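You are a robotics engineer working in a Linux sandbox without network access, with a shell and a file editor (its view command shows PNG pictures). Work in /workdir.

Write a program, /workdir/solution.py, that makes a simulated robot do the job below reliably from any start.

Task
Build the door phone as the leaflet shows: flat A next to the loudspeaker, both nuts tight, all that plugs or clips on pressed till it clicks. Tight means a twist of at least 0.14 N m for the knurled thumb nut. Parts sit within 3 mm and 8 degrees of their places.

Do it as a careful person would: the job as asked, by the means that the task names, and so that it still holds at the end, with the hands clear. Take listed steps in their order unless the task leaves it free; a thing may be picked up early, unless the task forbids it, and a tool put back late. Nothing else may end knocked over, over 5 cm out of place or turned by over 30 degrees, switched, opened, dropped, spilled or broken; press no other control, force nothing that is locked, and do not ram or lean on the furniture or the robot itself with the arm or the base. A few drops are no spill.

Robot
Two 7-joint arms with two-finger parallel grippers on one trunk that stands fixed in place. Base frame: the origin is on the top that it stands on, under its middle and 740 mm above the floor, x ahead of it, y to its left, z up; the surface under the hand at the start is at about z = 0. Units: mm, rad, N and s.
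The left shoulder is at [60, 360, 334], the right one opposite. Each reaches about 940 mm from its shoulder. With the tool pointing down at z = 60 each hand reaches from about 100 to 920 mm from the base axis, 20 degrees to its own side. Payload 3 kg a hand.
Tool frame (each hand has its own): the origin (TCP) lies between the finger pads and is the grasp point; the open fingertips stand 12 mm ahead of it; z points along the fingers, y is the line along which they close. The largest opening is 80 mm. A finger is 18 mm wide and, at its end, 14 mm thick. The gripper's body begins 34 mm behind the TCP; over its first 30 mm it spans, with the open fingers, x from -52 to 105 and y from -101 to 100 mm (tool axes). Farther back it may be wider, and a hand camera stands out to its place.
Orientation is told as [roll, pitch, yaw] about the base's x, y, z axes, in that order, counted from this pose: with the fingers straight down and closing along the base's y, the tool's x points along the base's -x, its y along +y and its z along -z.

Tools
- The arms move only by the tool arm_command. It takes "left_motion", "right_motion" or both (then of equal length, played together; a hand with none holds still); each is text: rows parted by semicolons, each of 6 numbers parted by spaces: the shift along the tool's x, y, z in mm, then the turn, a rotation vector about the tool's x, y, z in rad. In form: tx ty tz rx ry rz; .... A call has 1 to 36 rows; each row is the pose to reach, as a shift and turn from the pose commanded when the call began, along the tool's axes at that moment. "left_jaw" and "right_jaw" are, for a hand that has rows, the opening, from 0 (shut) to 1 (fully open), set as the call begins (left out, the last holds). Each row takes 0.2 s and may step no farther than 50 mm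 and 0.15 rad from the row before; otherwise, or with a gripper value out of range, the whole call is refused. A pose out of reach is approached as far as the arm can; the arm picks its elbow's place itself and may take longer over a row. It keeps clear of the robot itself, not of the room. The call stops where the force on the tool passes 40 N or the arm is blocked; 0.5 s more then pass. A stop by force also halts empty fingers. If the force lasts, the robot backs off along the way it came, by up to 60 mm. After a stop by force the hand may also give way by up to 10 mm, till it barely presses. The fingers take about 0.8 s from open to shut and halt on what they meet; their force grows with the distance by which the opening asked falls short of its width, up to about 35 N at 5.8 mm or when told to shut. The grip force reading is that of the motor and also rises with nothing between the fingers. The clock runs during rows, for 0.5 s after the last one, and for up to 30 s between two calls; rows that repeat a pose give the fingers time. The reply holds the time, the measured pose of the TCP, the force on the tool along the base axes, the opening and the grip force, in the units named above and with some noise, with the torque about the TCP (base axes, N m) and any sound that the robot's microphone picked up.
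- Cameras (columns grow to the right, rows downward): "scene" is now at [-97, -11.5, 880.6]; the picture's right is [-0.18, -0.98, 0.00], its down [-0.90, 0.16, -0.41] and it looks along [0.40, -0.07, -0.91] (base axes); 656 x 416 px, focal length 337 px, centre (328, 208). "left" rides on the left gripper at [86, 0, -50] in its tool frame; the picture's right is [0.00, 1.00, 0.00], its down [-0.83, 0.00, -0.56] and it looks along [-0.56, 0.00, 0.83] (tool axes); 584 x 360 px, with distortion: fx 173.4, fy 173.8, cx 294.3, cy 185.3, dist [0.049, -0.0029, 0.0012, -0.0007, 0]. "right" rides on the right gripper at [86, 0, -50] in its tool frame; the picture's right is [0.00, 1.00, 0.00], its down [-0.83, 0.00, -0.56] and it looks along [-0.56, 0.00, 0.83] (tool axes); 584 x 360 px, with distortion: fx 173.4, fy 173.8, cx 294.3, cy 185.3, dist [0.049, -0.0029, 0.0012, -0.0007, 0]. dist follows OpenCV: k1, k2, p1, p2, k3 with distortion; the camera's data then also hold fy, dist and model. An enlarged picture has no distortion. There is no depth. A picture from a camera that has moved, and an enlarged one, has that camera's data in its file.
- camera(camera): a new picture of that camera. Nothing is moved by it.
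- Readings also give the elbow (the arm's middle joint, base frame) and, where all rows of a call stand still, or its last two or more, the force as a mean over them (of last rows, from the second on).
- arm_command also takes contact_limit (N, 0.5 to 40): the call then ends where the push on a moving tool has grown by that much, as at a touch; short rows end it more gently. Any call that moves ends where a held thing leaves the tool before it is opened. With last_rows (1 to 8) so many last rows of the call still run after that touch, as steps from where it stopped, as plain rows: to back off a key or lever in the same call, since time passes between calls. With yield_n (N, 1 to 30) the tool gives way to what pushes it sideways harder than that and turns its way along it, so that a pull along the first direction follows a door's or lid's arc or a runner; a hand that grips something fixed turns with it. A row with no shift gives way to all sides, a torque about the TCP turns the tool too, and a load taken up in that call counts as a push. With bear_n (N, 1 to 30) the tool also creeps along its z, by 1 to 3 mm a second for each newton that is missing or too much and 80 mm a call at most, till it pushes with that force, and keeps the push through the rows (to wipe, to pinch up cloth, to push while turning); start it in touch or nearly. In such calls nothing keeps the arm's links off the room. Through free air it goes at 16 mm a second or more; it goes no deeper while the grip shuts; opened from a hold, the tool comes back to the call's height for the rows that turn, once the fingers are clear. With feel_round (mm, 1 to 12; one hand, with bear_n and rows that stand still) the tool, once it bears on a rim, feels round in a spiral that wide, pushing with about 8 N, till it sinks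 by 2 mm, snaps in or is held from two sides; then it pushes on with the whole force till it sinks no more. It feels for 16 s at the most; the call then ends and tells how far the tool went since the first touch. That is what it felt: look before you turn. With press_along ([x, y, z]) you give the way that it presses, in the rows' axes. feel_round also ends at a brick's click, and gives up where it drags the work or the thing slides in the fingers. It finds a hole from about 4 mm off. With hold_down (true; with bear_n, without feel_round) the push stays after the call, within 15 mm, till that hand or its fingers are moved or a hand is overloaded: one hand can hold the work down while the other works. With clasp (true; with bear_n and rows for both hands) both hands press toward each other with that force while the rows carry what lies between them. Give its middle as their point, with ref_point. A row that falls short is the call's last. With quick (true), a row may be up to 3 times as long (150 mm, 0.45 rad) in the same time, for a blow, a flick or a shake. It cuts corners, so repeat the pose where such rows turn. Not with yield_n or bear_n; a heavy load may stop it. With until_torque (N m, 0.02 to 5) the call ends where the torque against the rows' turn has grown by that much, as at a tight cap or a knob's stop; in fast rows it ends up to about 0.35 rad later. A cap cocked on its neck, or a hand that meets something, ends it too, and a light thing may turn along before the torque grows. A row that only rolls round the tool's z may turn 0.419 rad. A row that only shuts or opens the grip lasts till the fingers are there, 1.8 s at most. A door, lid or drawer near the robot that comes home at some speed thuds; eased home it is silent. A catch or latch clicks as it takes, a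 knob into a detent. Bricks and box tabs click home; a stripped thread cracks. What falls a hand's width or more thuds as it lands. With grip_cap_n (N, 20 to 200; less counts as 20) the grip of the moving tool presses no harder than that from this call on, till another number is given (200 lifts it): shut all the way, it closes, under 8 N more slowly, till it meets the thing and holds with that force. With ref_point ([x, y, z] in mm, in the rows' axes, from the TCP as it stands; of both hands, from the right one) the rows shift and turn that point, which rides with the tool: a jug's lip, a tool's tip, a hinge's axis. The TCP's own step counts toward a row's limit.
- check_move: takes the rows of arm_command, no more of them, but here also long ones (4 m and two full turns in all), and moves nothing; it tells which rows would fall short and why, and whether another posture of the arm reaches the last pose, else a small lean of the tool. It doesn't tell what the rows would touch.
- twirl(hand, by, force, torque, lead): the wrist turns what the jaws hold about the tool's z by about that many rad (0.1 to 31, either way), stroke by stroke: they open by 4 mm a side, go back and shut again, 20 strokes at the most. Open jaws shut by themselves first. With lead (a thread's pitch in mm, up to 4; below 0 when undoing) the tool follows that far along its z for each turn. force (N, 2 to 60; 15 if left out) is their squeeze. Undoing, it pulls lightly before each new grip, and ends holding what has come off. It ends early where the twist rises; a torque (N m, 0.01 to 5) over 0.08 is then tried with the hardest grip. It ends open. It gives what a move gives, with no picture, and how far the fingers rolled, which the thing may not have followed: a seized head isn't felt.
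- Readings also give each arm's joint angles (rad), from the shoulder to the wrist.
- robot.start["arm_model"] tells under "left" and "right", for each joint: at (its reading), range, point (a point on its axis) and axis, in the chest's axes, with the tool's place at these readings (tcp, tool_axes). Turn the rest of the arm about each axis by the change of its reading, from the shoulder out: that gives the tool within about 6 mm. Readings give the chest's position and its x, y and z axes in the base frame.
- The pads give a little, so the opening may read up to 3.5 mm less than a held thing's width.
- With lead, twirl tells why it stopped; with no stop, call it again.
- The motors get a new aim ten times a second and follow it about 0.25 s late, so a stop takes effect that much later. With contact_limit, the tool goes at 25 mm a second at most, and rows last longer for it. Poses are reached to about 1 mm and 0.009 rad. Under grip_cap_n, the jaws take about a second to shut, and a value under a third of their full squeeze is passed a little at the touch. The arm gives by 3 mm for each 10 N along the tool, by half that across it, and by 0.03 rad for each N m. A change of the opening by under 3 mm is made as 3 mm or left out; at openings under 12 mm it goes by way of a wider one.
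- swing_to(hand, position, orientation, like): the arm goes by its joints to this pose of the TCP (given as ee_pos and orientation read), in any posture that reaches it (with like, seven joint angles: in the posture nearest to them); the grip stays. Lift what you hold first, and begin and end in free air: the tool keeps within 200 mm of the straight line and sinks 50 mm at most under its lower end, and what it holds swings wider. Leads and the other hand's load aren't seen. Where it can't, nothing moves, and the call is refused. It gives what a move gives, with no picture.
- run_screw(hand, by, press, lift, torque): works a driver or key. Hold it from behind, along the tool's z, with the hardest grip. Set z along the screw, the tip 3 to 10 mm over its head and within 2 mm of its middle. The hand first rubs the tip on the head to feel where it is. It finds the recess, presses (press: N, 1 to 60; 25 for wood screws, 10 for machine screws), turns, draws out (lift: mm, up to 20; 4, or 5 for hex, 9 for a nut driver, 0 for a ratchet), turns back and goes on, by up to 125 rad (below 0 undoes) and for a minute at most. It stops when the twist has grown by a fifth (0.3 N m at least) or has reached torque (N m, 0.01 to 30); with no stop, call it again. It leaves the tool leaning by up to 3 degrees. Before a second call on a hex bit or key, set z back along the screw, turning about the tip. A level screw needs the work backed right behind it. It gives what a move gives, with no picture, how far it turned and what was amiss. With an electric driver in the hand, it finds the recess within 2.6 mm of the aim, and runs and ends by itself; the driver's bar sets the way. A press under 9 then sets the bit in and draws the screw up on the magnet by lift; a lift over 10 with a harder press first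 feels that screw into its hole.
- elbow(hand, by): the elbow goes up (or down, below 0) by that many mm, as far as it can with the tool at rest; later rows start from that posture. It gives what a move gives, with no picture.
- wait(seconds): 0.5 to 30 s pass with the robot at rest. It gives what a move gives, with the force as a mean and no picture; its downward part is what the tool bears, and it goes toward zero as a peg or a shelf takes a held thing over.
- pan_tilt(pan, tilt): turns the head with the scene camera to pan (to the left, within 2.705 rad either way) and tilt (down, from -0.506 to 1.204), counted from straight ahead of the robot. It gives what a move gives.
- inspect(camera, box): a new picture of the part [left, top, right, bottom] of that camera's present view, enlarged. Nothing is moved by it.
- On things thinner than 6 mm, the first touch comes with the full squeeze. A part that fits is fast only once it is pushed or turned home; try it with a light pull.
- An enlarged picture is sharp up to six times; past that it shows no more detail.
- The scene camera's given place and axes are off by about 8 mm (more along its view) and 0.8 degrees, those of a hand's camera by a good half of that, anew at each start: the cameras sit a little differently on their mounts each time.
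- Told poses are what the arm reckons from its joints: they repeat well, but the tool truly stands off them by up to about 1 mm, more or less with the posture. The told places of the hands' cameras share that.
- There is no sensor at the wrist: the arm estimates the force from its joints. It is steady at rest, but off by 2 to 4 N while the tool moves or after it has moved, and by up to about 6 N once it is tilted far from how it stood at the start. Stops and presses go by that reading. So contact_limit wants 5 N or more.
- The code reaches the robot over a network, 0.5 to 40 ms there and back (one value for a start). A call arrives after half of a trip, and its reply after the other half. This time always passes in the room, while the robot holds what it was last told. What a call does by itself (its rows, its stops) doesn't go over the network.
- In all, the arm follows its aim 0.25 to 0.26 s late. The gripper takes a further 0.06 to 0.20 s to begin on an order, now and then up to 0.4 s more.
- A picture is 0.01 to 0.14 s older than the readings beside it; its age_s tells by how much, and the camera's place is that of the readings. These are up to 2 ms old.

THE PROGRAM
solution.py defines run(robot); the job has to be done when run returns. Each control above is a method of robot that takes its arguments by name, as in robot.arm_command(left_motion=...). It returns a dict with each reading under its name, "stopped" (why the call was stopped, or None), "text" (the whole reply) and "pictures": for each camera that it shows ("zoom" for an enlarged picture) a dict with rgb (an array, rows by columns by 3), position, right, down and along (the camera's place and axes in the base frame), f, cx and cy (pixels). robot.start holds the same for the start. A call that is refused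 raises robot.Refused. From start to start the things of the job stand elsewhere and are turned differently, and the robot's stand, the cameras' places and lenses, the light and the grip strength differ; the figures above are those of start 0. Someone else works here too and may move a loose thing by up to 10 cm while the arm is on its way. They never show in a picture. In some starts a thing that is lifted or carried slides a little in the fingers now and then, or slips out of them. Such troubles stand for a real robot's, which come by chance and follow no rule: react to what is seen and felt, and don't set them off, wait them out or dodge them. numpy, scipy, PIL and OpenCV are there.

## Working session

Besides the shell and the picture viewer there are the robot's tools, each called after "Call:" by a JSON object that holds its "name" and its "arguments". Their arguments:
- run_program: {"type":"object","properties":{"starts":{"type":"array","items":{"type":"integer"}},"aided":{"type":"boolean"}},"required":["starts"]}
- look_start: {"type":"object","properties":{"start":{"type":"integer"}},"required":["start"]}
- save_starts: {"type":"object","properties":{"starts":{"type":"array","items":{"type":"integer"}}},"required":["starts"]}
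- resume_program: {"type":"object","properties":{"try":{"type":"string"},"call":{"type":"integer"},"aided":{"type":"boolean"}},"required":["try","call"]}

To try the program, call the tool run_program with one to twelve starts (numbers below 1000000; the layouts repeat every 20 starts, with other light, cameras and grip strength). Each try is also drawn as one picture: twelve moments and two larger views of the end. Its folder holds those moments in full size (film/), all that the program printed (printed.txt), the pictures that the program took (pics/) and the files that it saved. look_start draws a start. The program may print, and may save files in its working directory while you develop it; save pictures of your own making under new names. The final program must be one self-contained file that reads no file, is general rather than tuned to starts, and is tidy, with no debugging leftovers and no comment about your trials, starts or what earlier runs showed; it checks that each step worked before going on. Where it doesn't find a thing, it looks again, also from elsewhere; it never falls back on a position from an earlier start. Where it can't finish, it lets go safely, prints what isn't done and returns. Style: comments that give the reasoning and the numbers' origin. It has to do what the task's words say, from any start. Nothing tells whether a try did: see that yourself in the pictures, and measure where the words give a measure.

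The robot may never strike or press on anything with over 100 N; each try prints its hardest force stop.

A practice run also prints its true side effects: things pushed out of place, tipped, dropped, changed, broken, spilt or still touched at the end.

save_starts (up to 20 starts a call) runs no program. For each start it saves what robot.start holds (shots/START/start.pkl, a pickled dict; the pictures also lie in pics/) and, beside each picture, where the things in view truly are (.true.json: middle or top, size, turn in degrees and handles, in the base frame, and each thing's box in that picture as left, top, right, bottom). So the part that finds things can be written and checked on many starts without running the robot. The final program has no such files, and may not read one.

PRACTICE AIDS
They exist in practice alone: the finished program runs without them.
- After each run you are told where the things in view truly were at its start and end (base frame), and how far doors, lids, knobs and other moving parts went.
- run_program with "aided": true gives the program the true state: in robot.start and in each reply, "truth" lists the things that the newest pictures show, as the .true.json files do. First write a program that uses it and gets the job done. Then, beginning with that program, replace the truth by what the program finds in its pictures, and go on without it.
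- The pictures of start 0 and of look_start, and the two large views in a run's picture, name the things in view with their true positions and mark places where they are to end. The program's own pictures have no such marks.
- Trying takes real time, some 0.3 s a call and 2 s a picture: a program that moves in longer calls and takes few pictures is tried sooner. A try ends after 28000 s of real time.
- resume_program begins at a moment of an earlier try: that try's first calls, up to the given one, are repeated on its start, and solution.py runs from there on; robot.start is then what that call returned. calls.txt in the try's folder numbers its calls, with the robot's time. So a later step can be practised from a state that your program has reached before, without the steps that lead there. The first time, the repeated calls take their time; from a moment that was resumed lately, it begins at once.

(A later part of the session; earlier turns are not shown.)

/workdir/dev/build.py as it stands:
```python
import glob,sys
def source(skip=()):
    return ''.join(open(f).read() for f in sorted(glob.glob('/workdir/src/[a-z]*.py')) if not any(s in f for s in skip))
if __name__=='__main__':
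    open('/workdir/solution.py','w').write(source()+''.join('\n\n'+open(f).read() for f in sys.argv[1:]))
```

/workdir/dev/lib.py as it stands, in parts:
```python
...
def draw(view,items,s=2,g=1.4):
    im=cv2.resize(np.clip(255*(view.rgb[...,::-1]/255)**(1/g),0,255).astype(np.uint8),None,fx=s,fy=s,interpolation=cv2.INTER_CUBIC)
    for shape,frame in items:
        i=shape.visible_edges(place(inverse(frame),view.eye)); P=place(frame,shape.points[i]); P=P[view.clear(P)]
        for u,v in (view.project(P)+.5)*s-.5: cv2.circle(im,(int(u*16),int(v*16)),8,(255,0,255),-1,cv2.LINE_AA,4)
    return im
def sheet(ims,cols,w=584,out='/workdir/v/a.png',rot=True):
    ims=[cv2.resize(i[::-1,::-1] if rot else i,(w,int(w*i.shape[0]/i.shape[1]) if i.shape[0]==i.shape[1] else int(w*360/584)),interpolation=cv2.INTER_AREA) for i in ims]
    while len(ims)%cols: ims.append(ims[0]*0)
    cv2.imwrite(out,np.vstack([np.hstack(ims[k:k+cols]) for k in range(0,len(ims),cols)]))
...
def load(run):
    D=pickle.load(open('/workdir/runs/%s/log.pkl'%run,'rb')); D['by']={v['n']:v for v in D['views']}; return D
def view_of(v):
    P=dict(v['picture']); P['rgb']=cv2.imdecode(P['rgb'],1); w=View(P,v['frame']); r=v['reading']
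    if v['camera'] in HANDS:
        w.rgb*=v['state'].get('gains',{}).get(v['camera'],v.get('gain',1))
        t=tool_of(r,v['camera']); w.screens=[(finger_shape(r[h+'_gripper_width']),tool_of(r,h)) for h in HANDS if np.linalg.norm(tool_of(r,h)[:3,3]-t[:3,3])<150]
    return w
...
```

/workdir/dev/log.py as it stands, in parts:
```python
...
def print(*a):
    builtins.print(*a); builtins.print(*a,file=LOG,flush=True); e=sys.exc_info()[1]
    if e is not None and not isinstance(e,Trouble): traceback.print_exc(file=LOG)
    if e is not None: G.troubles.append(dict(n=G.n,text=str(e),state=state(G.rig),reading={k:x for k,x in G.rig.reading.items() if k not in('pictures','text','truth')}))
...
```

Call:
{"name": "run_program", "arguments": {"starts": [127,128,129,130,131,132,133,134], "aided": true}}

```text
start 127: the program ran to its end; ended at 1656 s after 983 calls; force stops 0; side effects: none; picture: runs/045_start127/film.png
truly, at the start (base frame, mm): round loudspeaker middle [320.0, 270.0, 17.0], turned -90.0 degrees; red name plate middle [374.0, -309.0, 7.0], turned 55.0 degrees; yellow name plate middle [331.0, -301.0, 13.0], turned -82.0 degrees; teal name plate middle [305.0, -110.0, 23.0], turned -90.0 degrees; door phone cover middle [475.0, 80.0, 24.0], turned -90.0 degrees; camera module middle [212.0, 284.0, 15.0], turned -128.0 degrees; fob reader middle [216.0, 111.0, 10.0], turned 49.0 degrees; steel bell push middle [478.0, -85.0, 15.0], turned 103.0 degrees; steel bell push middle [439.0, -180.0, 15.0], turned -145.0 degrees; knurled thumb nut middle [440.0, -93.0, 17.0], turned 28.0 degrees; knurled thumb nut middle [405.0, -160.0, 17.0], turned -166.0 degrees; lens bezel middle [438.0, -323.0, 6.0], turned 121.0 degrees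; rain hood middle [468.0, 312.0, 35.0], turned -23.0 degrees; door phone leaflet middle [633.0, 80.0, 133.0], turned -90.0 degrees; green job board middle [390.0, 80.0, 9.0], turned -90.0 degrees; door phone chassis middle [340.0, 80.0, 30.0], turned -90.0 degrees
truly, at the end (base frame, mm): round loudspeaker middle [341.0, 129.0, 27.0], turned 173.0 degrees; red name plate middle [350.0, 89.0, 33.0], turned -90.0 degrees; yellow name plate middle [350.0, 56.0, 33.0], turned -90.0 degrees; teal name plate middle [350.0, 25.0, 33.0], turned -90.0 degrees; door phone cover middle [443.0, 142.0, 24.0], turned -89.0 degrees; camera module middle [341.0, 171.0, 35.0], turned -90.0 degrees; fob reader middle [341.0, -11.0, 30.0], turned -90.0 degrees; steel bell push middle [326.0, 25.0, 33.0], turned -15.0 degrees; steel bell push middle [326.0, 89.0, 33.0], turned -105.0 degrees; steel bell push middle [326.0, 57.0, 33.0], turned -46.0 degrees; knurled thumb nut middle [440.0, -93.0, 17.0], turned 28.0 degrees; knurled thumb nut middle [405.0, -160.0, 17.0], turned -166.0 degrees; lens bezel middle [438.0, -323.0, 6.0], turned 121.0 degrees; rain hood middle [469.0, 317.0, 35.0], turned -22.0 degrees
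camera module: the camera module slipped out of the fingers
fob reader: the fob reader slipped out of the fingers
bell push: the bell push slipped out of the fingers
cover: the cover slipped out of the fingers
cover: the cover isn't where it seemed to be
cover: the cover isn't where it seemed to be
cover: the cover doesn't sit in the fingers as it should
cover: the cover doesn't sit in the fingers as it should
cover: the cover doesn't sit in the fingers as it should
cover: the cover doesn't sit in the fingers as it should
cover: the cover doesn't sit in the fingers as it should
cover: the cover isn't where it seemed to be
cover: the cover isn't where it seemed to be
cover: the cover isn't where it seemed to be
cover: the cover looks different each time
cover: the cover looks different each time
cover: the cover looks different each time
cover: the cover looks different each time
cover: the cover looks different each time
cover: the cover can't be shoved either
cover: the cover isn't where it seemed to be
cover: the cover looks different each time
cover: the cover isn't where it seemed to be
Stopped: gave up on the cover.
Not built in: cover, thumb nut, thumb nut, lens bezel, rain hood.

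start 128: the program ran to its end; ended at 1415 s after 789 calls; force stops 0; side effects: none; picture: runs/045_start128/film.png
truly, at the start (base frame, mm): round loudspeaker middle [320.0, 120.0, 17.0], turned -90.0 degrees; red name plate middle [354.0, -328.0, 22.0], turned 12.0 degrees; yellow name plate middle [310.0, -460.0, 7.0], turned 97.0 degrees; teal name plate middle [411.0, -189.0, 22.0], turned 47.0 degrees; door phone cover middle [475.0, -70.0, 24.0], turned -90.0 degrees; camera module middle [215.0, 194.0, 15.0], turned -145.0 degrees; fob reader middle [258.0, 121.0, 19.0], turned 20.0 degrees; steel bell push middle [423.0, -51.0, 16.0], turned -113.0 degrees; steel bell push middle [318.0, -486.0, 6.0], turned -99.0 degrees; steel bell push middle [416.0, -383.0, 16.0], turned 101.0 degrees; knurled thumb nut middle [390.0, -255.0, 17.0], turned -4.0 degrees; knurled thumb nut middle [413.0, -327.0, 17.0], turned 125.0 degrees; lens bezel middle [383.0, -490.0, 6.0], turned -19.0 degrees; rain hood middle [415.0, 166.0, 35.0], turned 77.0 degrees; door phone leaflet middle [637.0, 41.0, 133.0], turned -91.0 degrees; green job board middle [390.0, -70.0, 9.0], turned -90.0 degrees
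truly, at the end (base frame, mm): red name plate middle [350.0, -63.0, 33.0], turned -90.0 degrees; yellow name plate middle [350.0, -94.0, 33.0], turned -90.0 degrees; teal name plate middle [350.0, -126.0, 33.0], turned -90.0 degrees; door phone cover middle [341.0, -70.0, 28.0], turned -90.0 degrees; steel bell push middle [325.0, -126.0, 33.0], turned -47.0 degrees; steel bell push middle [326.0, -62.0, 33.0], turned -135.0 degrees; steel bell push middle [326.0, -94.0, 33.0], turned -17.0 degrees; knurled thumb nut middle [341.0, 52.0, 50.0], turned 104.0 degrees; knurled thumb nut middle [341.0, -192.0, 50.0], turned 175.0 degrees; lens bezel middle [341.0, 20.0, 49.0], turned -139.0 degrees; rain hood middle [341.0, 39.0, 39.0], turned -90.0 degrees
name plate B: the name plate B slipped out of the fingers
name plate B: the other hand can't get at the name plate B as it is held
cover: the cover slipped out of the fingers
lens bezel: the lens bezel slipped out of the fingers
The door phone is built.

start 129: the program ran to its end; ended at 1405 s after 851 calls; force stops 0; side effects: none; picture: runs/045_start129/film.png
truly, at the start (base frame, mm): round loudspeaker middle [301.0, 261.0, 17.0], turned -128.0 degrees; red name plate middle [278.0, -255.0, 22.0], turned 69.0 degrees; yellow name plate middle [423.0, -231.0, 22.0], turned -30.0 degrees; teal name plate middle [305.0, -110.0, 23.0], turned -90.0 degrees; door phone cover middle [475.0, 80.0, 24.0], turned -90.0 degrees; camera module middle [320.0, 330.0, 25.0], turned -90.0 degrees; fob reader middle [223.0, 274.0, 10.0], turned 127.0 degrees; steel bell push middle [408.0, 31.0, 16.0], turned -86.0 degrees; steel bell push middle [395.0, -147.0, 16.0], turned 177.0 degrees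; steel bell push middle [393.0, -195.0, 16.0], turned 175.0 degrees; knurled thumb nut middle [402.0, -96.0, 17.0], turned 87.0 degrees; knurled thumb nut middle [348.0, -178.0, 17.0], turned 41.0 degrees; lens bezel middle [260.0, -331.0, 6.0], turned 85.0 degrees; rain hood middle [407.0, 367.0, 35.0], turned 45.0 degrees; door phone leaflet middle [633.0, 80.0, 133.0], turned -90.0 degrees; green job board middle [390.0, 80.0, 9.0], turned -90.0 degrees
truly, at the end (base frame, mm): round loudspeaker middle [341.0, 128.0, 27.0], turned 37.0 degrees; red name plate middle [350.0, 88.0, 33.0], turned -90.0 degrees; yellow name plate middle [350.0, 56.0, 33.0], turned -90.0 degrees; teal name plate middle [350.0, 24.0, 33.0], turned -90.0 degrees; door phone cover middle [433.0, 86.0, 24.0], turned -89.0 degrees; camera module middle [341.0, 170.0, 35.0], turned -90.0 degrees; fob reader middle [341.0, -12.0, 30.0], turned -90.0 degrees; steel bell push middle [325.0, 56.0, 33.0], turned 125.0 degrees; steel bell push middle [325.0, 24.0, 33.0], turned -44.0 degrees; steel bell push middle [325.0, 88.0, 33.0], turned 165.0 degrees; knurled thumb nut middle [402.0, -96.0, 17.0], turned 87.0 degrees; knurled thumb nut middle [348.0, -178.0, 17.0], turned 41.0 degrees; lens bezel middle [260.0, -331.0, 6.0], turned 85.0 degrees; rain hood middle [407.0, 367.0, 35.0], turned 45.0 degrees
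bell push: the bell push slipped out of the fingers
bell push: the bell push isn't where it seemed to be
cover: the cover slipped out of the fingers
cover: the cover isn't where it seemed to be
cover: the cover isn't where it seemed to be
cover: the cover isn't where it seemed to be
cover: the cover isn't where it seemed to be
cover: the cover looks different each time
cover: the cover isn't where it seemed to be
cover: the cover isn't where it seemed to be
cover: the cover looks different each time
cover: the cover looks different each time
cover: the cover isn't where it seemed to be
cover: the cover isn't where it seemed to be
cover: the cover looks different each time
cover: the cover can't be shoved either
cover: the cover can't be shoved either
cover: the cover can't be shoved either
cover: the cover can't be shoved either
cover: the cover can't be shoved either
cover: the cover can't be shoved either
cover: the cover looks different each time
Stopped: gave up on the cover.
Not built in: cover, thumb nut, thumb nut, lens bezel, rain hood.

start 130: the program ran to its end; ended at 1361 s after 762 calls; force stops 0; side effects: none; picture: runs/045_start130/film.png
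truly, at the start (base frame, mm): round loudspeaker middle [383.0, 211.0, 17.0], turned -48.0 degrees; red name plate middle [355.0, -286.0, 22.0], turned 78.0 degrees; yellow name plate middle [278.0, -318.0, 22.0], turned -123.0 degrees; teal name plate middle [311.0, -136.0, 22.0], turned -175.0 degrees; door phone cover middle [475.0, 30.0, 24.0], turned -90.0 degrees; camera module middle [241.0, 101.0, 17.0], turned 10.0 degrees; fob reader middle [212.0, 203.0, 10.0], turned 0.0 degrees; steel bell push middle [396.0, 14.0, 15.0], turned -117.0 degrees; steel bell push middle [257.0, -368.0, 7.0], turned 31.0 degrees; steel bell push middle [405.0, -380.0, 7.0], turned -72.0 degrees; knurled thumb nut middle [457.0, -147.0, 17.0], turned -10.0 degrees; knurled thumb nut middle [435.0, -230.0, 17.0], turned -90.0 degrees; lens bezel middle [422.0, -293.0, 15.0], turned 11.0 degrees; rain hood middle [487.0, 348.0, 35.0], turned 42.0 degrees; door phone leaflet middle [633.0, 30.0, 133.0], turned -90.0 degrees; green job board middle [390.0, 30.0, 9.0], turned -90.0 degrees
truly, at the end (base frame, mm): round loudspeaker middle [342.0, 78.0, 27.0], turned 54.0 degrees; red name plate middle [350.0, 39.0, 33.0], turned -90.0 degrees; yellow name plate middle [350.0, 6.0, 33.0], turned -91.0 degrees; teal name plate middle [350.0, -26.0, 33.0], turned -90.0 degrees; door phone cover middle [341.0, 31.0, 28.0], turned -90.0 degrees; steel bell push middle [326.0, 39.0, 33.0], turned 30.0 degrees; steel bell push middle [326.0, 7.0, 33.0], turned 12.0 degrees; steel bell push middle [325.0, -25.0, 33.0], turned 15.0 degrees; knurled thumb nut middle [341.0, -91.0, 50.0], turned -20.0 degrees; knurled thumb nut middle [341.0, 153.0, 50.0], turned -117.0 degrees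; lens bezel middle [342.0, 121.0, 49.0], turned -98.0 degrees; rain hood middle [342.0, 140.0, 39.0], turned -91.0 degrees
camera module: the camera module isn't where it seemed to be
loudspeaker: the loudspeaker slipped out of the fingers
fob reader: the fob reader slipped out of the fingers
thumb nut: the thumb nut slipped out of the fingers
thumb nut: the thumb nut slipped out of the fingers
The door phone is built.

start 131: the program ran to its end; ended at 1606 s after 797 calls; force stops 0; side effects: none; picture: runs/045_start131/film.png
truly, at the start (base frame, mm): round loudspeaker middle [361.0, 276.0, 17.0], turned -60.0 degrees; red name plate middle [385.0, -265.0, 22.0], turned -117.0 degrees; yellow name plate middle [361.0, -319.0, 13.0], turned 79.0 degrees; teal name plate middle [352.0, -138.0, 22.0], turned -91.0 degrees; door phone cover middle [475.0, 80.0, 24.0], turned -90.0 degrees; camera module middle [357.0, 335.0, 24.0], turned 25.0 degrees; fob reader middle [241.0, 234.0, 11.0], turned 14.0 degrees; steel bell push middle [406.0, 41.0, 16.0], turned 174.0 degrees; steel bell push middle [339.0, -222.0, 16.0], turned 124.0 degrees; steel bell push middle [437.0, -223.0, 16.0], turned 155.0 degrees; knurled thumb nut middle [430.0, -84.0, 17.0], turned -12.0 degrees; knurled thumb nut middle [425.0, -176.0, 17.0], turned 26.0 degrees; lens bezel middle [258.0, -302.0, 6.0], turned 4.0 degrees; rain hood middle [456.0, 332.0, 35.0], turned -27.0 degrees; door phone leaflet middle [638.0, 62.0, 133.0], turned -89.0 degrees; green job board middle [390.0, 80.0, 9.0], turned -90.0 degrees
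truly, at the end (base frame, mm): red name plate middle [349.0, 89.0, 33.0], turned -90.0 degrees; yellow name plate middle [349.0, 57.0, 33.0], turned -90.0 degrees; teal name plate middle [349.0, 25.0, 33.0], turned -90.0 degrees; door phone cover middle [341.0, 81.0, 28.0], turned -90.0 degrees; steel bell push middle [324.0, 25.0, 33.0], turned -44.0 degrees; steel bell push middle [325.0, 89.0, 33.0], turned -62.0 degrees; steel bell push middle [325.0, 57.0, 33.0], turned 28.0 degrees; knurled thumb nut middle [340.0, -41.0, 50.0], turned 144.0 degrees; knurled thumb nut middle [341.0, 203.0, 50.0], turned -57.0 degrees; lens bezel middle [341.0, 171.0, 49.0], turned -101.0 degrees; rain hood middle [341.0, 190.0, 39.0], turned -90.0 degrees
bell push: the bell push looks different each time
bell push: the bell push looks different each time
rain hood: the rain hood slipped out of the fingers
rain hood: the rain hood isn't where it seemed to be
rain hood: the rain hood isn't where it seemed to be
The door phone is built.

start 132: the program ran to its end; ended at 1639 s after 946 calls; force stops 0; side effects: none; picture: runs/045_start132/film.png
truly, at the start (base frame, mm): round loudspeaker middle [375.0, 261.0, 17.0], turned -153.0 degrees; red name plate middle [406.0, -329.0, 13.0], turned -125.0 degrees; yellow name plate middle [398.0, -187.0, 22.0], turned 139.0 degrees; teal name plate middle [305.0, -110.0, 23.0], turned -90.0 degrees; door phone cover middle [475.0, 80.0, 24.0], turned -90.0 degrees; camera module middle [242.0, 201.0, 19.0], turned 52.0 degrees; fob reader middle [212.0, 296.0, 10.0], turned 180.0 degrees; steel bell push middle [415.0, 22.0, 15.0], turned 56.0 degrees; steel bell push middle [435.0, -234.0, 15.0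], turned -145.0 degrees; knurled thumb nut middle [402.0, -116.0, 17.0], turned -8.0 degrees; knurled thumb nut middle [435.0, -180.0, 17.0], turned -90.0 degrees; lens bezel middle [428.0, -286.0, 12.0], turned -21.0 degrees; rain hood middle [465.0, 327.0, 35.0], turned -93.0 degrees; door phone leaflet middle [638.0, 61.0, 133.0], turned -90.0 degrees; green job board middle [390.0, 80.0, 9.0], turned -90.0 degrees; door phone chassis middle [340.0, 80.0, 30.0], turned -90.0 degrees
truly, at the end (base frame, mm): round loudspeaker middle [341.0, 129.0, 27.0], turned 13.0 degrees; red name plate middle [350.0, 89.0, 33.0], turned -90.0 degrees; yellow name plate middle [350.0, 57.0, 33.0], turned -90.0 degrees; teal name plate middle [350.0, 25.0, 33.0], turned -90.0 degrees; door phone cover middle [444.0, 69.0, 24.0], turned -83.0 degrees; camera module middle [340.0, 171.0, 35.0], turned -90.0 degrees; fob reader middle [341.0, -11.0, 30.0], turned -90.0 degrees; steel bell push middle [325.0, 25.0, 33.0], turned -46.0 degrees; steel bell push middle [325.0, 57.0, 33.0], turned -79.0 degrees; steel bell push middle [325.0, 89.0, 33.0], turned -165.0 degrees; knurled thumb nut middle [402.0, -116.0, 17.0], turned -8.0 degrees; knurled thumb nut middle [435.0, -180.0, 17.0], turned -90.0 degrees; lens bezel middle [428.0, -287.0, 12.0], turned -22.0 degrees; rain hood middle [465.0, 327.0, 35.0], turned -93.0 degrees
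name plate A: the name plate A slipped out of the fingers
name plate A: the other hand can't get at the name plate A as it is held
name plate C: the name plate C slipped out of the fingers
bell push: the bell push isn't where it seemed to be
cover: the cover slipped out of the fingers
cover: the cover isn't where it seemed to be
cover: the cover isn't where it seemed to be
cover: the cover looks different each time
cover: the cover looks different each time
cover: the cover isn't where it seemed to be
cover: the cover looks different each time
cover: the cover isn't where it seemed to be
cover: the cover isn't where it seemed to be
cover: the cover looks different each time
cover: the cover looks different each time
cover: the cover looks different each time
cover: the cover looks different each time
cover: the cover looks different each time
cover: the cover looks different each time
cover: the cover looks different each time
cover: the cover looks different each time
cover: the cover looks different each time
cover: the cover looks different each time
cover: the cover looks different each time
Stopped: gave up on the cover.
Not built in: cover, thumb nut, thumb nut, lens bezel, rain hood.

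start 133: the program ran to its end; ended at 882 s after 602 calls; force stops 2, the hardest at 58 N; side effects: none; picture: runs/045_start133/film.png
truly, at the start (base frame, mm): round loudspeaker middle [281.0, 231.0, 17.0], turned -95.0 degrees; red name plate middle [293.0, -355.0, 7.0], turned 10.0 degrees; yellow name plate middle [319.0, -194.0, 22.0], turned -47.0 degrees; teal name plate middle [440.0, -152.0, 22.0], turned -159.0 degrees; door phone cover middle [420.0, 64.0, 24.0], turned -92.0 degrees; camera module middle [194.0, 256.0, 19.0], turned -143.0 degrees; fob reader middle [270.0, 345.0, 20.0], turned -90.0 degrees; steel bell push middle [399.0, -133.0, 15.0], turned 66.0 degrees; steel bell push middle [284.0, -298.0, 15.0], turned 103.0 degrees; steel bell push middle [351.0, -252.0, 16.0], turned 166.0 degrees; knurled thumb nut middle [357.0, -130.0, 17.0], turned -13.0 degrees; knurled thumb nut middle [386.0, -221.0, 17.0], turned -168.0 degrees; lens bezel middle [360.0, -385.0, 6.0], turned -106.0 degrees; rain hood middle [357.0, 350.0, 35.0], turned 151.0 degrees; door phone leaflet middle [583.0, 30.0, 133.0], turned -90.0 degrees; green job board middle [340.0, 30.0, 9.0], turned -90.0 degrees
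truly, at the end (base frame, mm): round loudspeaker middle [290.0, 80.0, 27.0], turned -125.0 degrees; red name plate middle [300.0, 39.0, 33.0], turned -90.0 degrees; yellow name plate middle [300.0, 7.0, 33.0], turned -90.0 degrees; teal name plate middle [299.0, -25.0, 33.0], turned -90.0 degrees; door phone cover middle [177.0, -19.0, 21.0], turned -80.0 degrees; camera module middle [290.0, 121.0, 35.0], turned -90.0 degrees; fob reader middle [290.0, -61.0, 30.0], turned -90.0 degrees; steel bell push middle [275.0, -25.0, 33.0], turned -45.0 degrees; steel bell push middle [275.0, 7.0, 33.0], turned -14.0 degrees; steel bell push middle [275.0, 39.0, 33.0], turned -165.0 degrees; knurled thumb nut middle [357.0, -130.0, 17.0], turned -12.0 degrees; knurled thumb nut middle [386.0, -221.0, 17.0], turned -168.0 degrees; lens bezel middle [360.0, -385.0, 6.0], turned -106.0 degrees; rain hood middle [357.0, 350.0, 35.0], turned 151.0 degrees
cover: the cover slipped out of the fingers
cover: the cover can't be shoved either
cover: the cover can't be shoved either
cover: the cover can't be shoved either
cover: neither camera gets a view of [ 643. -294.   49.]
cover: neither camera gets a view of [ 643. -294.   49.]
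cover: neither camera gets a view of [ 643. -294.   49.]
cover: the left arm was stopped in a swing
cover: the left arm was stopped in a swing
cover: the cover can't be shoved either
cover: the cover can't be shoved either
cover: the cover isn't where it seemed to be
cover: neither camera gets a view of [637. 357.  59.]
cover: neither camera gets a view of [637. 357.  59.]
cover: neither camera gets a view of [637. 357.  59.]
cover: the cover isn't where it seemed to be
cover: the cover can't be shoved either
cover: the cover can't be shoved either
cover: the cover can't be shoved either
cover: neither camera gets a view of [631. 357.  59.]
Stopped: gave up on the cover.
Not built in: cover, thumb nut, thumb nut, lens bezel, rain hood.

start 134: the program ran to its end; ended at 1886 s after 954 calls; force stops 0; side effects: none; picture: runs/045_start134/film.png
truly, at the start (base frame, mm): round loudspeaker middle [320.0, 220.0, 17.0], turned -90.0 degrees; red name plate middle [375.0, -248.0, 22.0], turned -26.0 degrees; yellow name plate middle [289.0, -369.0, 13.0], turned 85.0 degrees; teal name plate middle [341.0, -148.0, 22.0], turned 12.0 degrees; door phone cover middle [475.0, 30.0, 24.0], turned -90.0 degrees; camera module middle [322.0, 377.0, 24.0], turned -148.0 degrees; fob reader middle [212.0, 227.0, 10.0], turned 77.0 degrees; steel bell push middle [401.0, -143.0, 16.0], turned -76.0 degrees; knurled thumb nut middle [461.0, -188.0, 17.0], turned 92.0 degrees; knurled thumb nut middle [435.0, -230.0, 17.0], turned -90.0 degrees; lens bezel middle [449.0, -373.0, 6.0], turned 151.0 degrees; rain hood middle [398.0, 264.0, 35.0], turned 119.0 degrees; door phone leaflet middle [637.0, 9.0, 133.0], turned -91.0 degrees; green job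 board middle [390.0, 30.0, 9.0], turned -90.0 degrees; door phone chassis middle [340.0, 30.0, 30.0], turned -90.0 degrees
truly, at the end (base frame, mm): round loudspeaker middle [341.0, 79.0, 27.0], turned 135.0 degrees; red name plate middle [350.0, 39.0, 33.0], turned -90.0 degrees; yellow name plate middle [350.0, 7.0, 33.0], turned -88.0 degrees; teal name plate middle [350.0, -25.0, 33.0], turned -90.0 degrees; door phone cover middle [441.0, 79.0, 26.0], turned -72.0 degrees; camera module middle [341.0, 121.0, 35.0], turned -90.0 degrees; fob reader middle [341.0, -61.0, 30.0], turned -90.0 degrees; steel bell push middle [325.0, -25.0, 33.0], turned 6.0 degrees; steel bell push middle [325.0, 7.0, 33.0], turned -14.0 degrees; steel bell push middle [325.0, 39.0, 33.0], turned 0.0 degrees; knurled thumb nut middle [461.0, -188.0, 17.0], turned 92.0 degrees; knurled thumb nut middle [435.0, -230.0, 17.0], turned -90.0 degrees; lens bezel middle [449.0, -373.0, 6.0], turned 151.0 degrees; rain hood middle [398.0, 264.0, 35.0], turned 119.0 degrees
name plate A: the name plate A slipped out of the fingers
name plate B: the name plate B isn't where it seemed to be
name plate C: the name plate C slipped out of the fingers
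cover: the cover slipped out of the fingers
cover: the cover isn't where it seemed to be
cover: the cover isn't where it seemed to be
cover: the cover looks different each time
cover: the cover looks different each time
cover: the cover looks different each time
cover: the cover looks different each time
cover: the cover looks different each time
cover: the cover looks different each time
cover: the cover looks different each time
cover: the cover looks different each time
cover: the cover looks different each time
cover: the cover looks different each time
cover: the cover looks different each time
cover: the cover looks different each time
cover: the cover looks different each time
cover: the cover looks different each time
cover: the cover looks different each time
cover: the cover looks different each time
cover: the cover looks different each time
Stopped: gave up on the cover.
Not built in: cover, thumb nut, thumb nut, lens bezel, rain hood.
```

```bash
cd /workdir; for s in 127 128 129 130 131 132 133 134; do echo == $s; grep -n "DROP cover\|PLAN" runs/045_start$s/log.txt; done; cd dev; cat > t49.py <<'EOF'
from lib import *
ims=[]
for s in (127,129,132,133,134,128):
    D=load('045_start%d'%s); import re
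    n0=[int(l.split()[0]) for l in open('/workdir/runs/045_start%d/log.txt'%s) if 'DROP cover' in l][0]
    vs=[v for v in D['views'] if v['n']>n0]
    v=vs[0]; t=[x for x in v['truth'] if 'cover' in x['name']]; print(s,n0,v['n'],t)
    ims.append(draw(view_of(v),[],1))
sheet(ims,3,600)
EOF
python3 t49.py
```

```text
== 127
1:   0    0 PLAN drops {'camera module0': 2, 'fob reader2': 5, 'bell push6': 5, 'cover9': 2, 'thumb nut10': 1, 'rain hood13': 3}
238: 627  859 DROP cover [356.  85. 123.]
== 128
1:   0    0 PLAN drops {'name plate B4': 2, 'cover9': 2, 'lens bezel12': 3}
216: 573  813 DROP cover [340. -68. 121.]
== 129
1:   0    0 PLAN drops {'bell push8': 5, 'cover9': 3, 'thumb nut11': 1, 'rain hood13': 2}
192: 487  665 DROP cover [362.  83.  99.]
== 130
1:   0    0 PLAN drops {'fob reader2': 3, 'cover9': 4, 'thumb nut10': 3}
== 131
1:   0    0 PLAN drops {'cover9': 4, 'rain hood13': 5}
== 132
1:   0    0 PLAN drops {'name plate A3': 2, 'name plate C5': 1, 'cover9': 2, 'rain hood13': 1}
219: 551  756 DROP cover [365.  57. 128.]
== 133
1:   0    0 PLAN drops {'cover9': 3}
177: 450  628 DROP cover [281.   9. 137.]
== 134
1:   0    0 PLAN drops {'name plate A3': 4, 'name plate C5': 4, 'cover9': 2, 'thumb nut11': 1}
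222: 549  782 DROP cover [359.  50. 137.]
127 627 633 [{'name': 'door phone cover', 'centre': [438.0, 95.0, 24.0], 'size': [276.0, 58.0, 30.0], 'yaw': -86.0, 'tilt': 180, 'foot_top_z': [9.0, 39.0]}]
129 487 493 [{'name': 'door phone cover', 'centre': [433.0, 86.0, 24.0], 'size': [276.0, 58.0, 30.0], 'yaw': -89.0, 'tilt': 180, 'foot_top_z': [9.0, 39.0]}]
132 551 557 [{'name': 'door phone cover', 'centre': [444.0, 69.0, 24.0], 'size': [276.0, 58.0, 30.0], 'yaw': -83.0, 'tilt': 180, 'foot_top_z': [9.0, 39.0]}]
133 450 456 [{'name': 'door phone cover', 'centre': [177.0, -19.0, 21.0], 'size': [276.0, 58.0, 30.0], 'yaw': -80.0, 'tilt': 173, 'foot_top_z': [0.0, 42.0]}]
134 549 555 [{'name': 'door phone cover', 'centre': [441.0, 79.0, 26.0], 'size': [276.0, 58.0, 30.0], 'yaw': -72.0, 'tilt': 177, 'foot_top_z': [9.0, 42.0]}]
128 573 579 [{'name': 'door phone cover', 'centre': [340.0, -64.0, 39.0], 'size': [276.0, 58.0, 30.0], 'yaw': -90.0, 'tilt': 4, 'foot_top_z': [22.0, 56.0]}]
```

View /workdir/v/a.png

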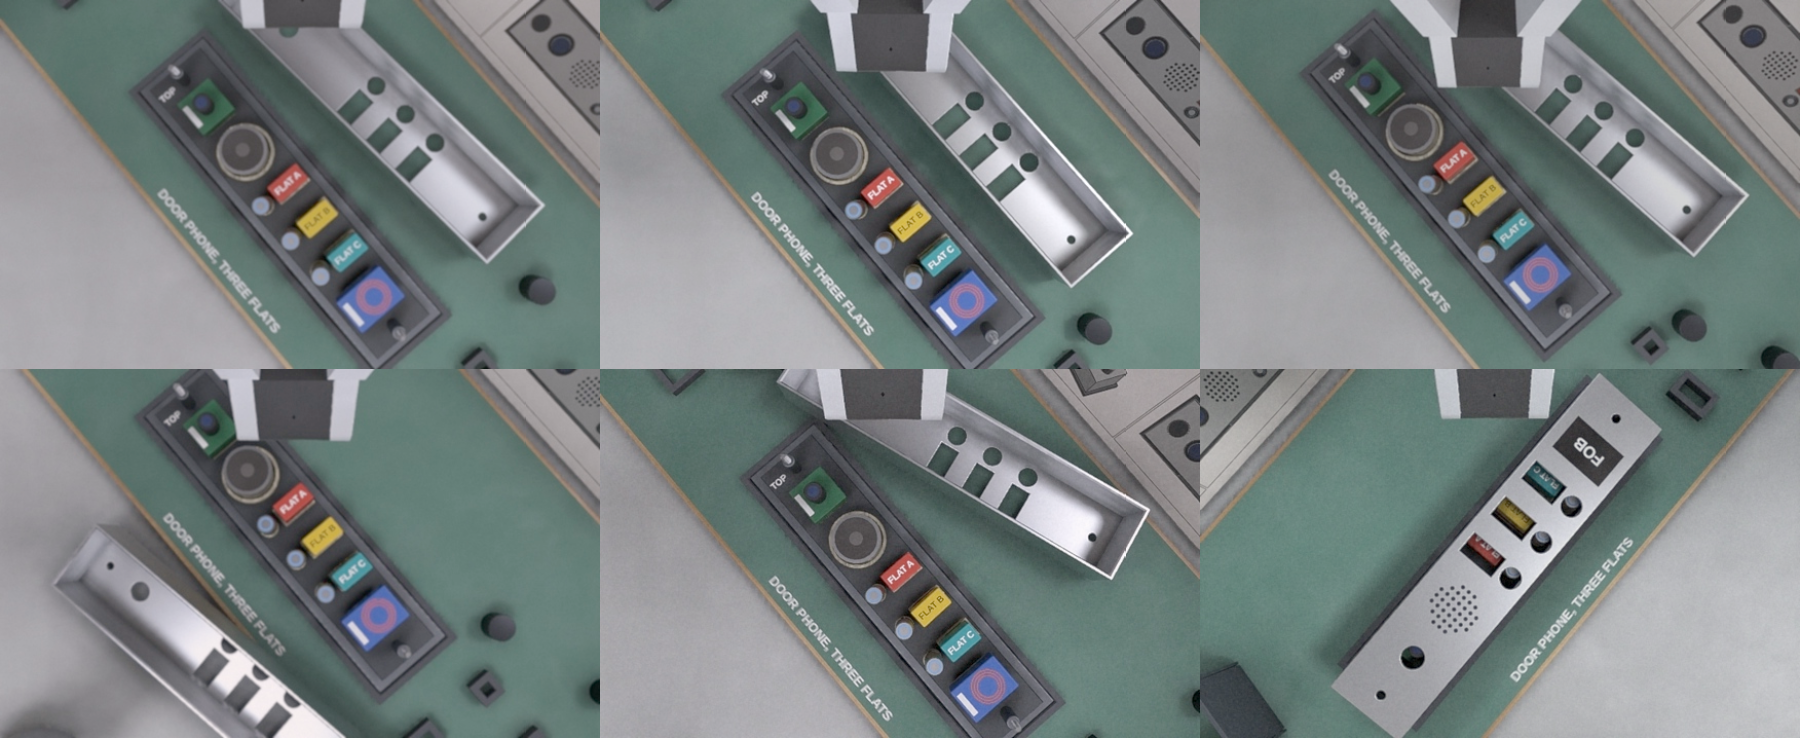

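```bash
cd /workdir; sed -n 177,260p runs/045_start133/log.txt | cut -c1-230
```

```text
 450  628 DROP cover [281.   9. 137.]
cover: the cover slipped out of the fingers
 453  632 == hunt  (970s)
 456  635 == look_into_phone  (974s)
 476  650 survey: missing ['cover'] low []
 476  650 == look_into_phone  (1008s)
 490  684 == take cover (1052s)
 492  688 look r True True 0.45 [ 638.3 -385.5   37.1] moved 28.4 err[ 461.3 -366.5   16.1] tilt 54/173 yaw 102/-80
 492  688 == make_room cover (1056s)
cover: the cover can't be shoved either
 492  688 == hunt  (1057s)
 494  692 == take cover (1062s)
 496  695 look r True True 0.47 [ 627.7 -397.3   55.2] moved 15.8 err[ 450.7 -378.3   34.2] tilt 55/173 yaw 101/-80
 496  695 == make_room cover (1070s)
cover: the cover can't be shoved either
 496  695 == hunt  (1071s)
 498  700 == take cover (1077s)
 500  703 look r True True 0.47 [ 627.4 -355.6   53.9] moved 22.1 err[ 450.4 -336.6   32.9] tilt 55/173 yaw 80/-80
 500  703 == make_room cover (1082s)
cover: the cover can't be shoved either
 500  703 == hunt  (1083s)
 502  707 == take cover (1088s)
cover: neither camera gets a view of [ 643. -294.   49.]
 502  707 == take cover (1088s)
cover: neither camera gets a view of [ 643. -294.   49.]
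 502  707 == take cover (1088s)
cover: neither camera gets a view of [ 643. -294.   49.]
 502  707 == hunt  (1088s)
 518  719 survey: missing ['cover'] low []
 518  719 == look_into_phone  (1116s)
 533  758 == take cover (1167s)
 535  761 look l True True 0.48 [632.4 433.2  45.1] moved 30.0 err[455.4 452.2  24.1] tilt 54/173 yaw -88/-80
 535  761 == make_room cover (1172s)
 536  766 > swing l [628.3 539.3 149. ] F [-1.1 -1.4  0.9] stopped (left hand): the force on the tool passed its limit at 58 N (the readings are from after the stop); the commanded pose is now the measured one
cover: the left arm was stopped in a swing
 536  766 == take cover (1176s)
 538  767 look l True True 0.45 [629.5 439.7  45.4] moved 7.2 err[452.5 458.7  24.4] tilt 53/173 yaw -87/-80
 538  767 == make_room cover (1183s)
 540  773 > swing l [622.7 537.1 149.5] F [ 0.3 -0.8  1.6] stopped (left hand): the force on the tool passed its limit at 50 N (the readings are from after the stop); the commanded pose is now the measured one
cover: the left arm was stopped in a swing
 540  773 == take cover (1189s)
 542  775 look l True True 0.46 [653.4 398.5  14.3] moved 56.9 err[476.4 417.5  -6.7] tilt 52/173 yaw 94/-80
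 542  775 == make_room cover (1194s)
cover: the cover can't be shoved either
 542  775 == hunt  (1195s)
 544  780 == take cover (1200s)
 546  783 look l True True 0.50 [614.7 405.9  60.6] moved 3.6 err[437.7 424.9  39.6] tilt 51/173 yaw -74/-80
 546  783 == make_room cover (1209s)
cover: the cover can't be shoved either
 546  783 == hunt  (1210s)
 548  788 == take cover (1216s)
 550  791 look l True False 0.46 [629.8 431.4  66.3] moved 0.0 err[452.8 450.4  45.3] tilt 61/173 yaw -95/-80
cover: the cover isn't where it seemed to be
 550  791 == hunt  (1221s)
 552  795 == take cover (1230s)
cover: neither camera gets a view of [637. 357.  59.]
 552  795 == take cover (1230s)
cover: neither camera gets a view of [637. 357.  59.]
 552  795 == take cover (1230s)
cover: neither camera gets a view of [637. 357.  59.]
 552  795 == hunt  (1230s)
 567  803 survey: missing ['cover'] low []
 567  803 == look_into_phone  (1267s)
 582  843 == take cover (1323s)
 586  848 look l True False 0.50 [649.3 405.   30.9] moved 0.0 err[472.3 424.    9.9] tilt 60/173 yaw 89/-80
cover: the cover isn't where it seemed to be
 586  848 == hunt  (1330s)
 589  852 == take cover (1337s)
 591  855 look l True True 0.48 [662.1 395.2   1.7] moved 76.7 err[485.1 414.2 -19.3] tilt 51/173 yaw 83/-80
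 591  855 == make_room cover (1342s)
cover: the cover can't be shoved either
 591  855 == hunt  (1342s)
 593  859 == take cover (1349s)
 595  862 look l True True 0.53 [628.7 396.1  46.2] moved 6.0 err[451.7 415.1  25.2] tilt 52/173 yaw -75/-80
 595  862 == make_room cover (1355s)
cover: the cover can't be shoved either
 595  862 == hunt  (1356s)
 597  867 == take cover (1366s)
 599  871 look l True True 0.47 [606.1 378.7  85. ] moved 46.1 err[429.1 397.7  64. ] tilt 55/173 yaw -80/-80
 599  871 == make_room cover (1373s)
cover: the cover can't be shoved either
 599  871 == hunt  (1374s)
 601  876 == take cover (1381s)
cover: neither camera gets a view of [631. 357.  59.]
```

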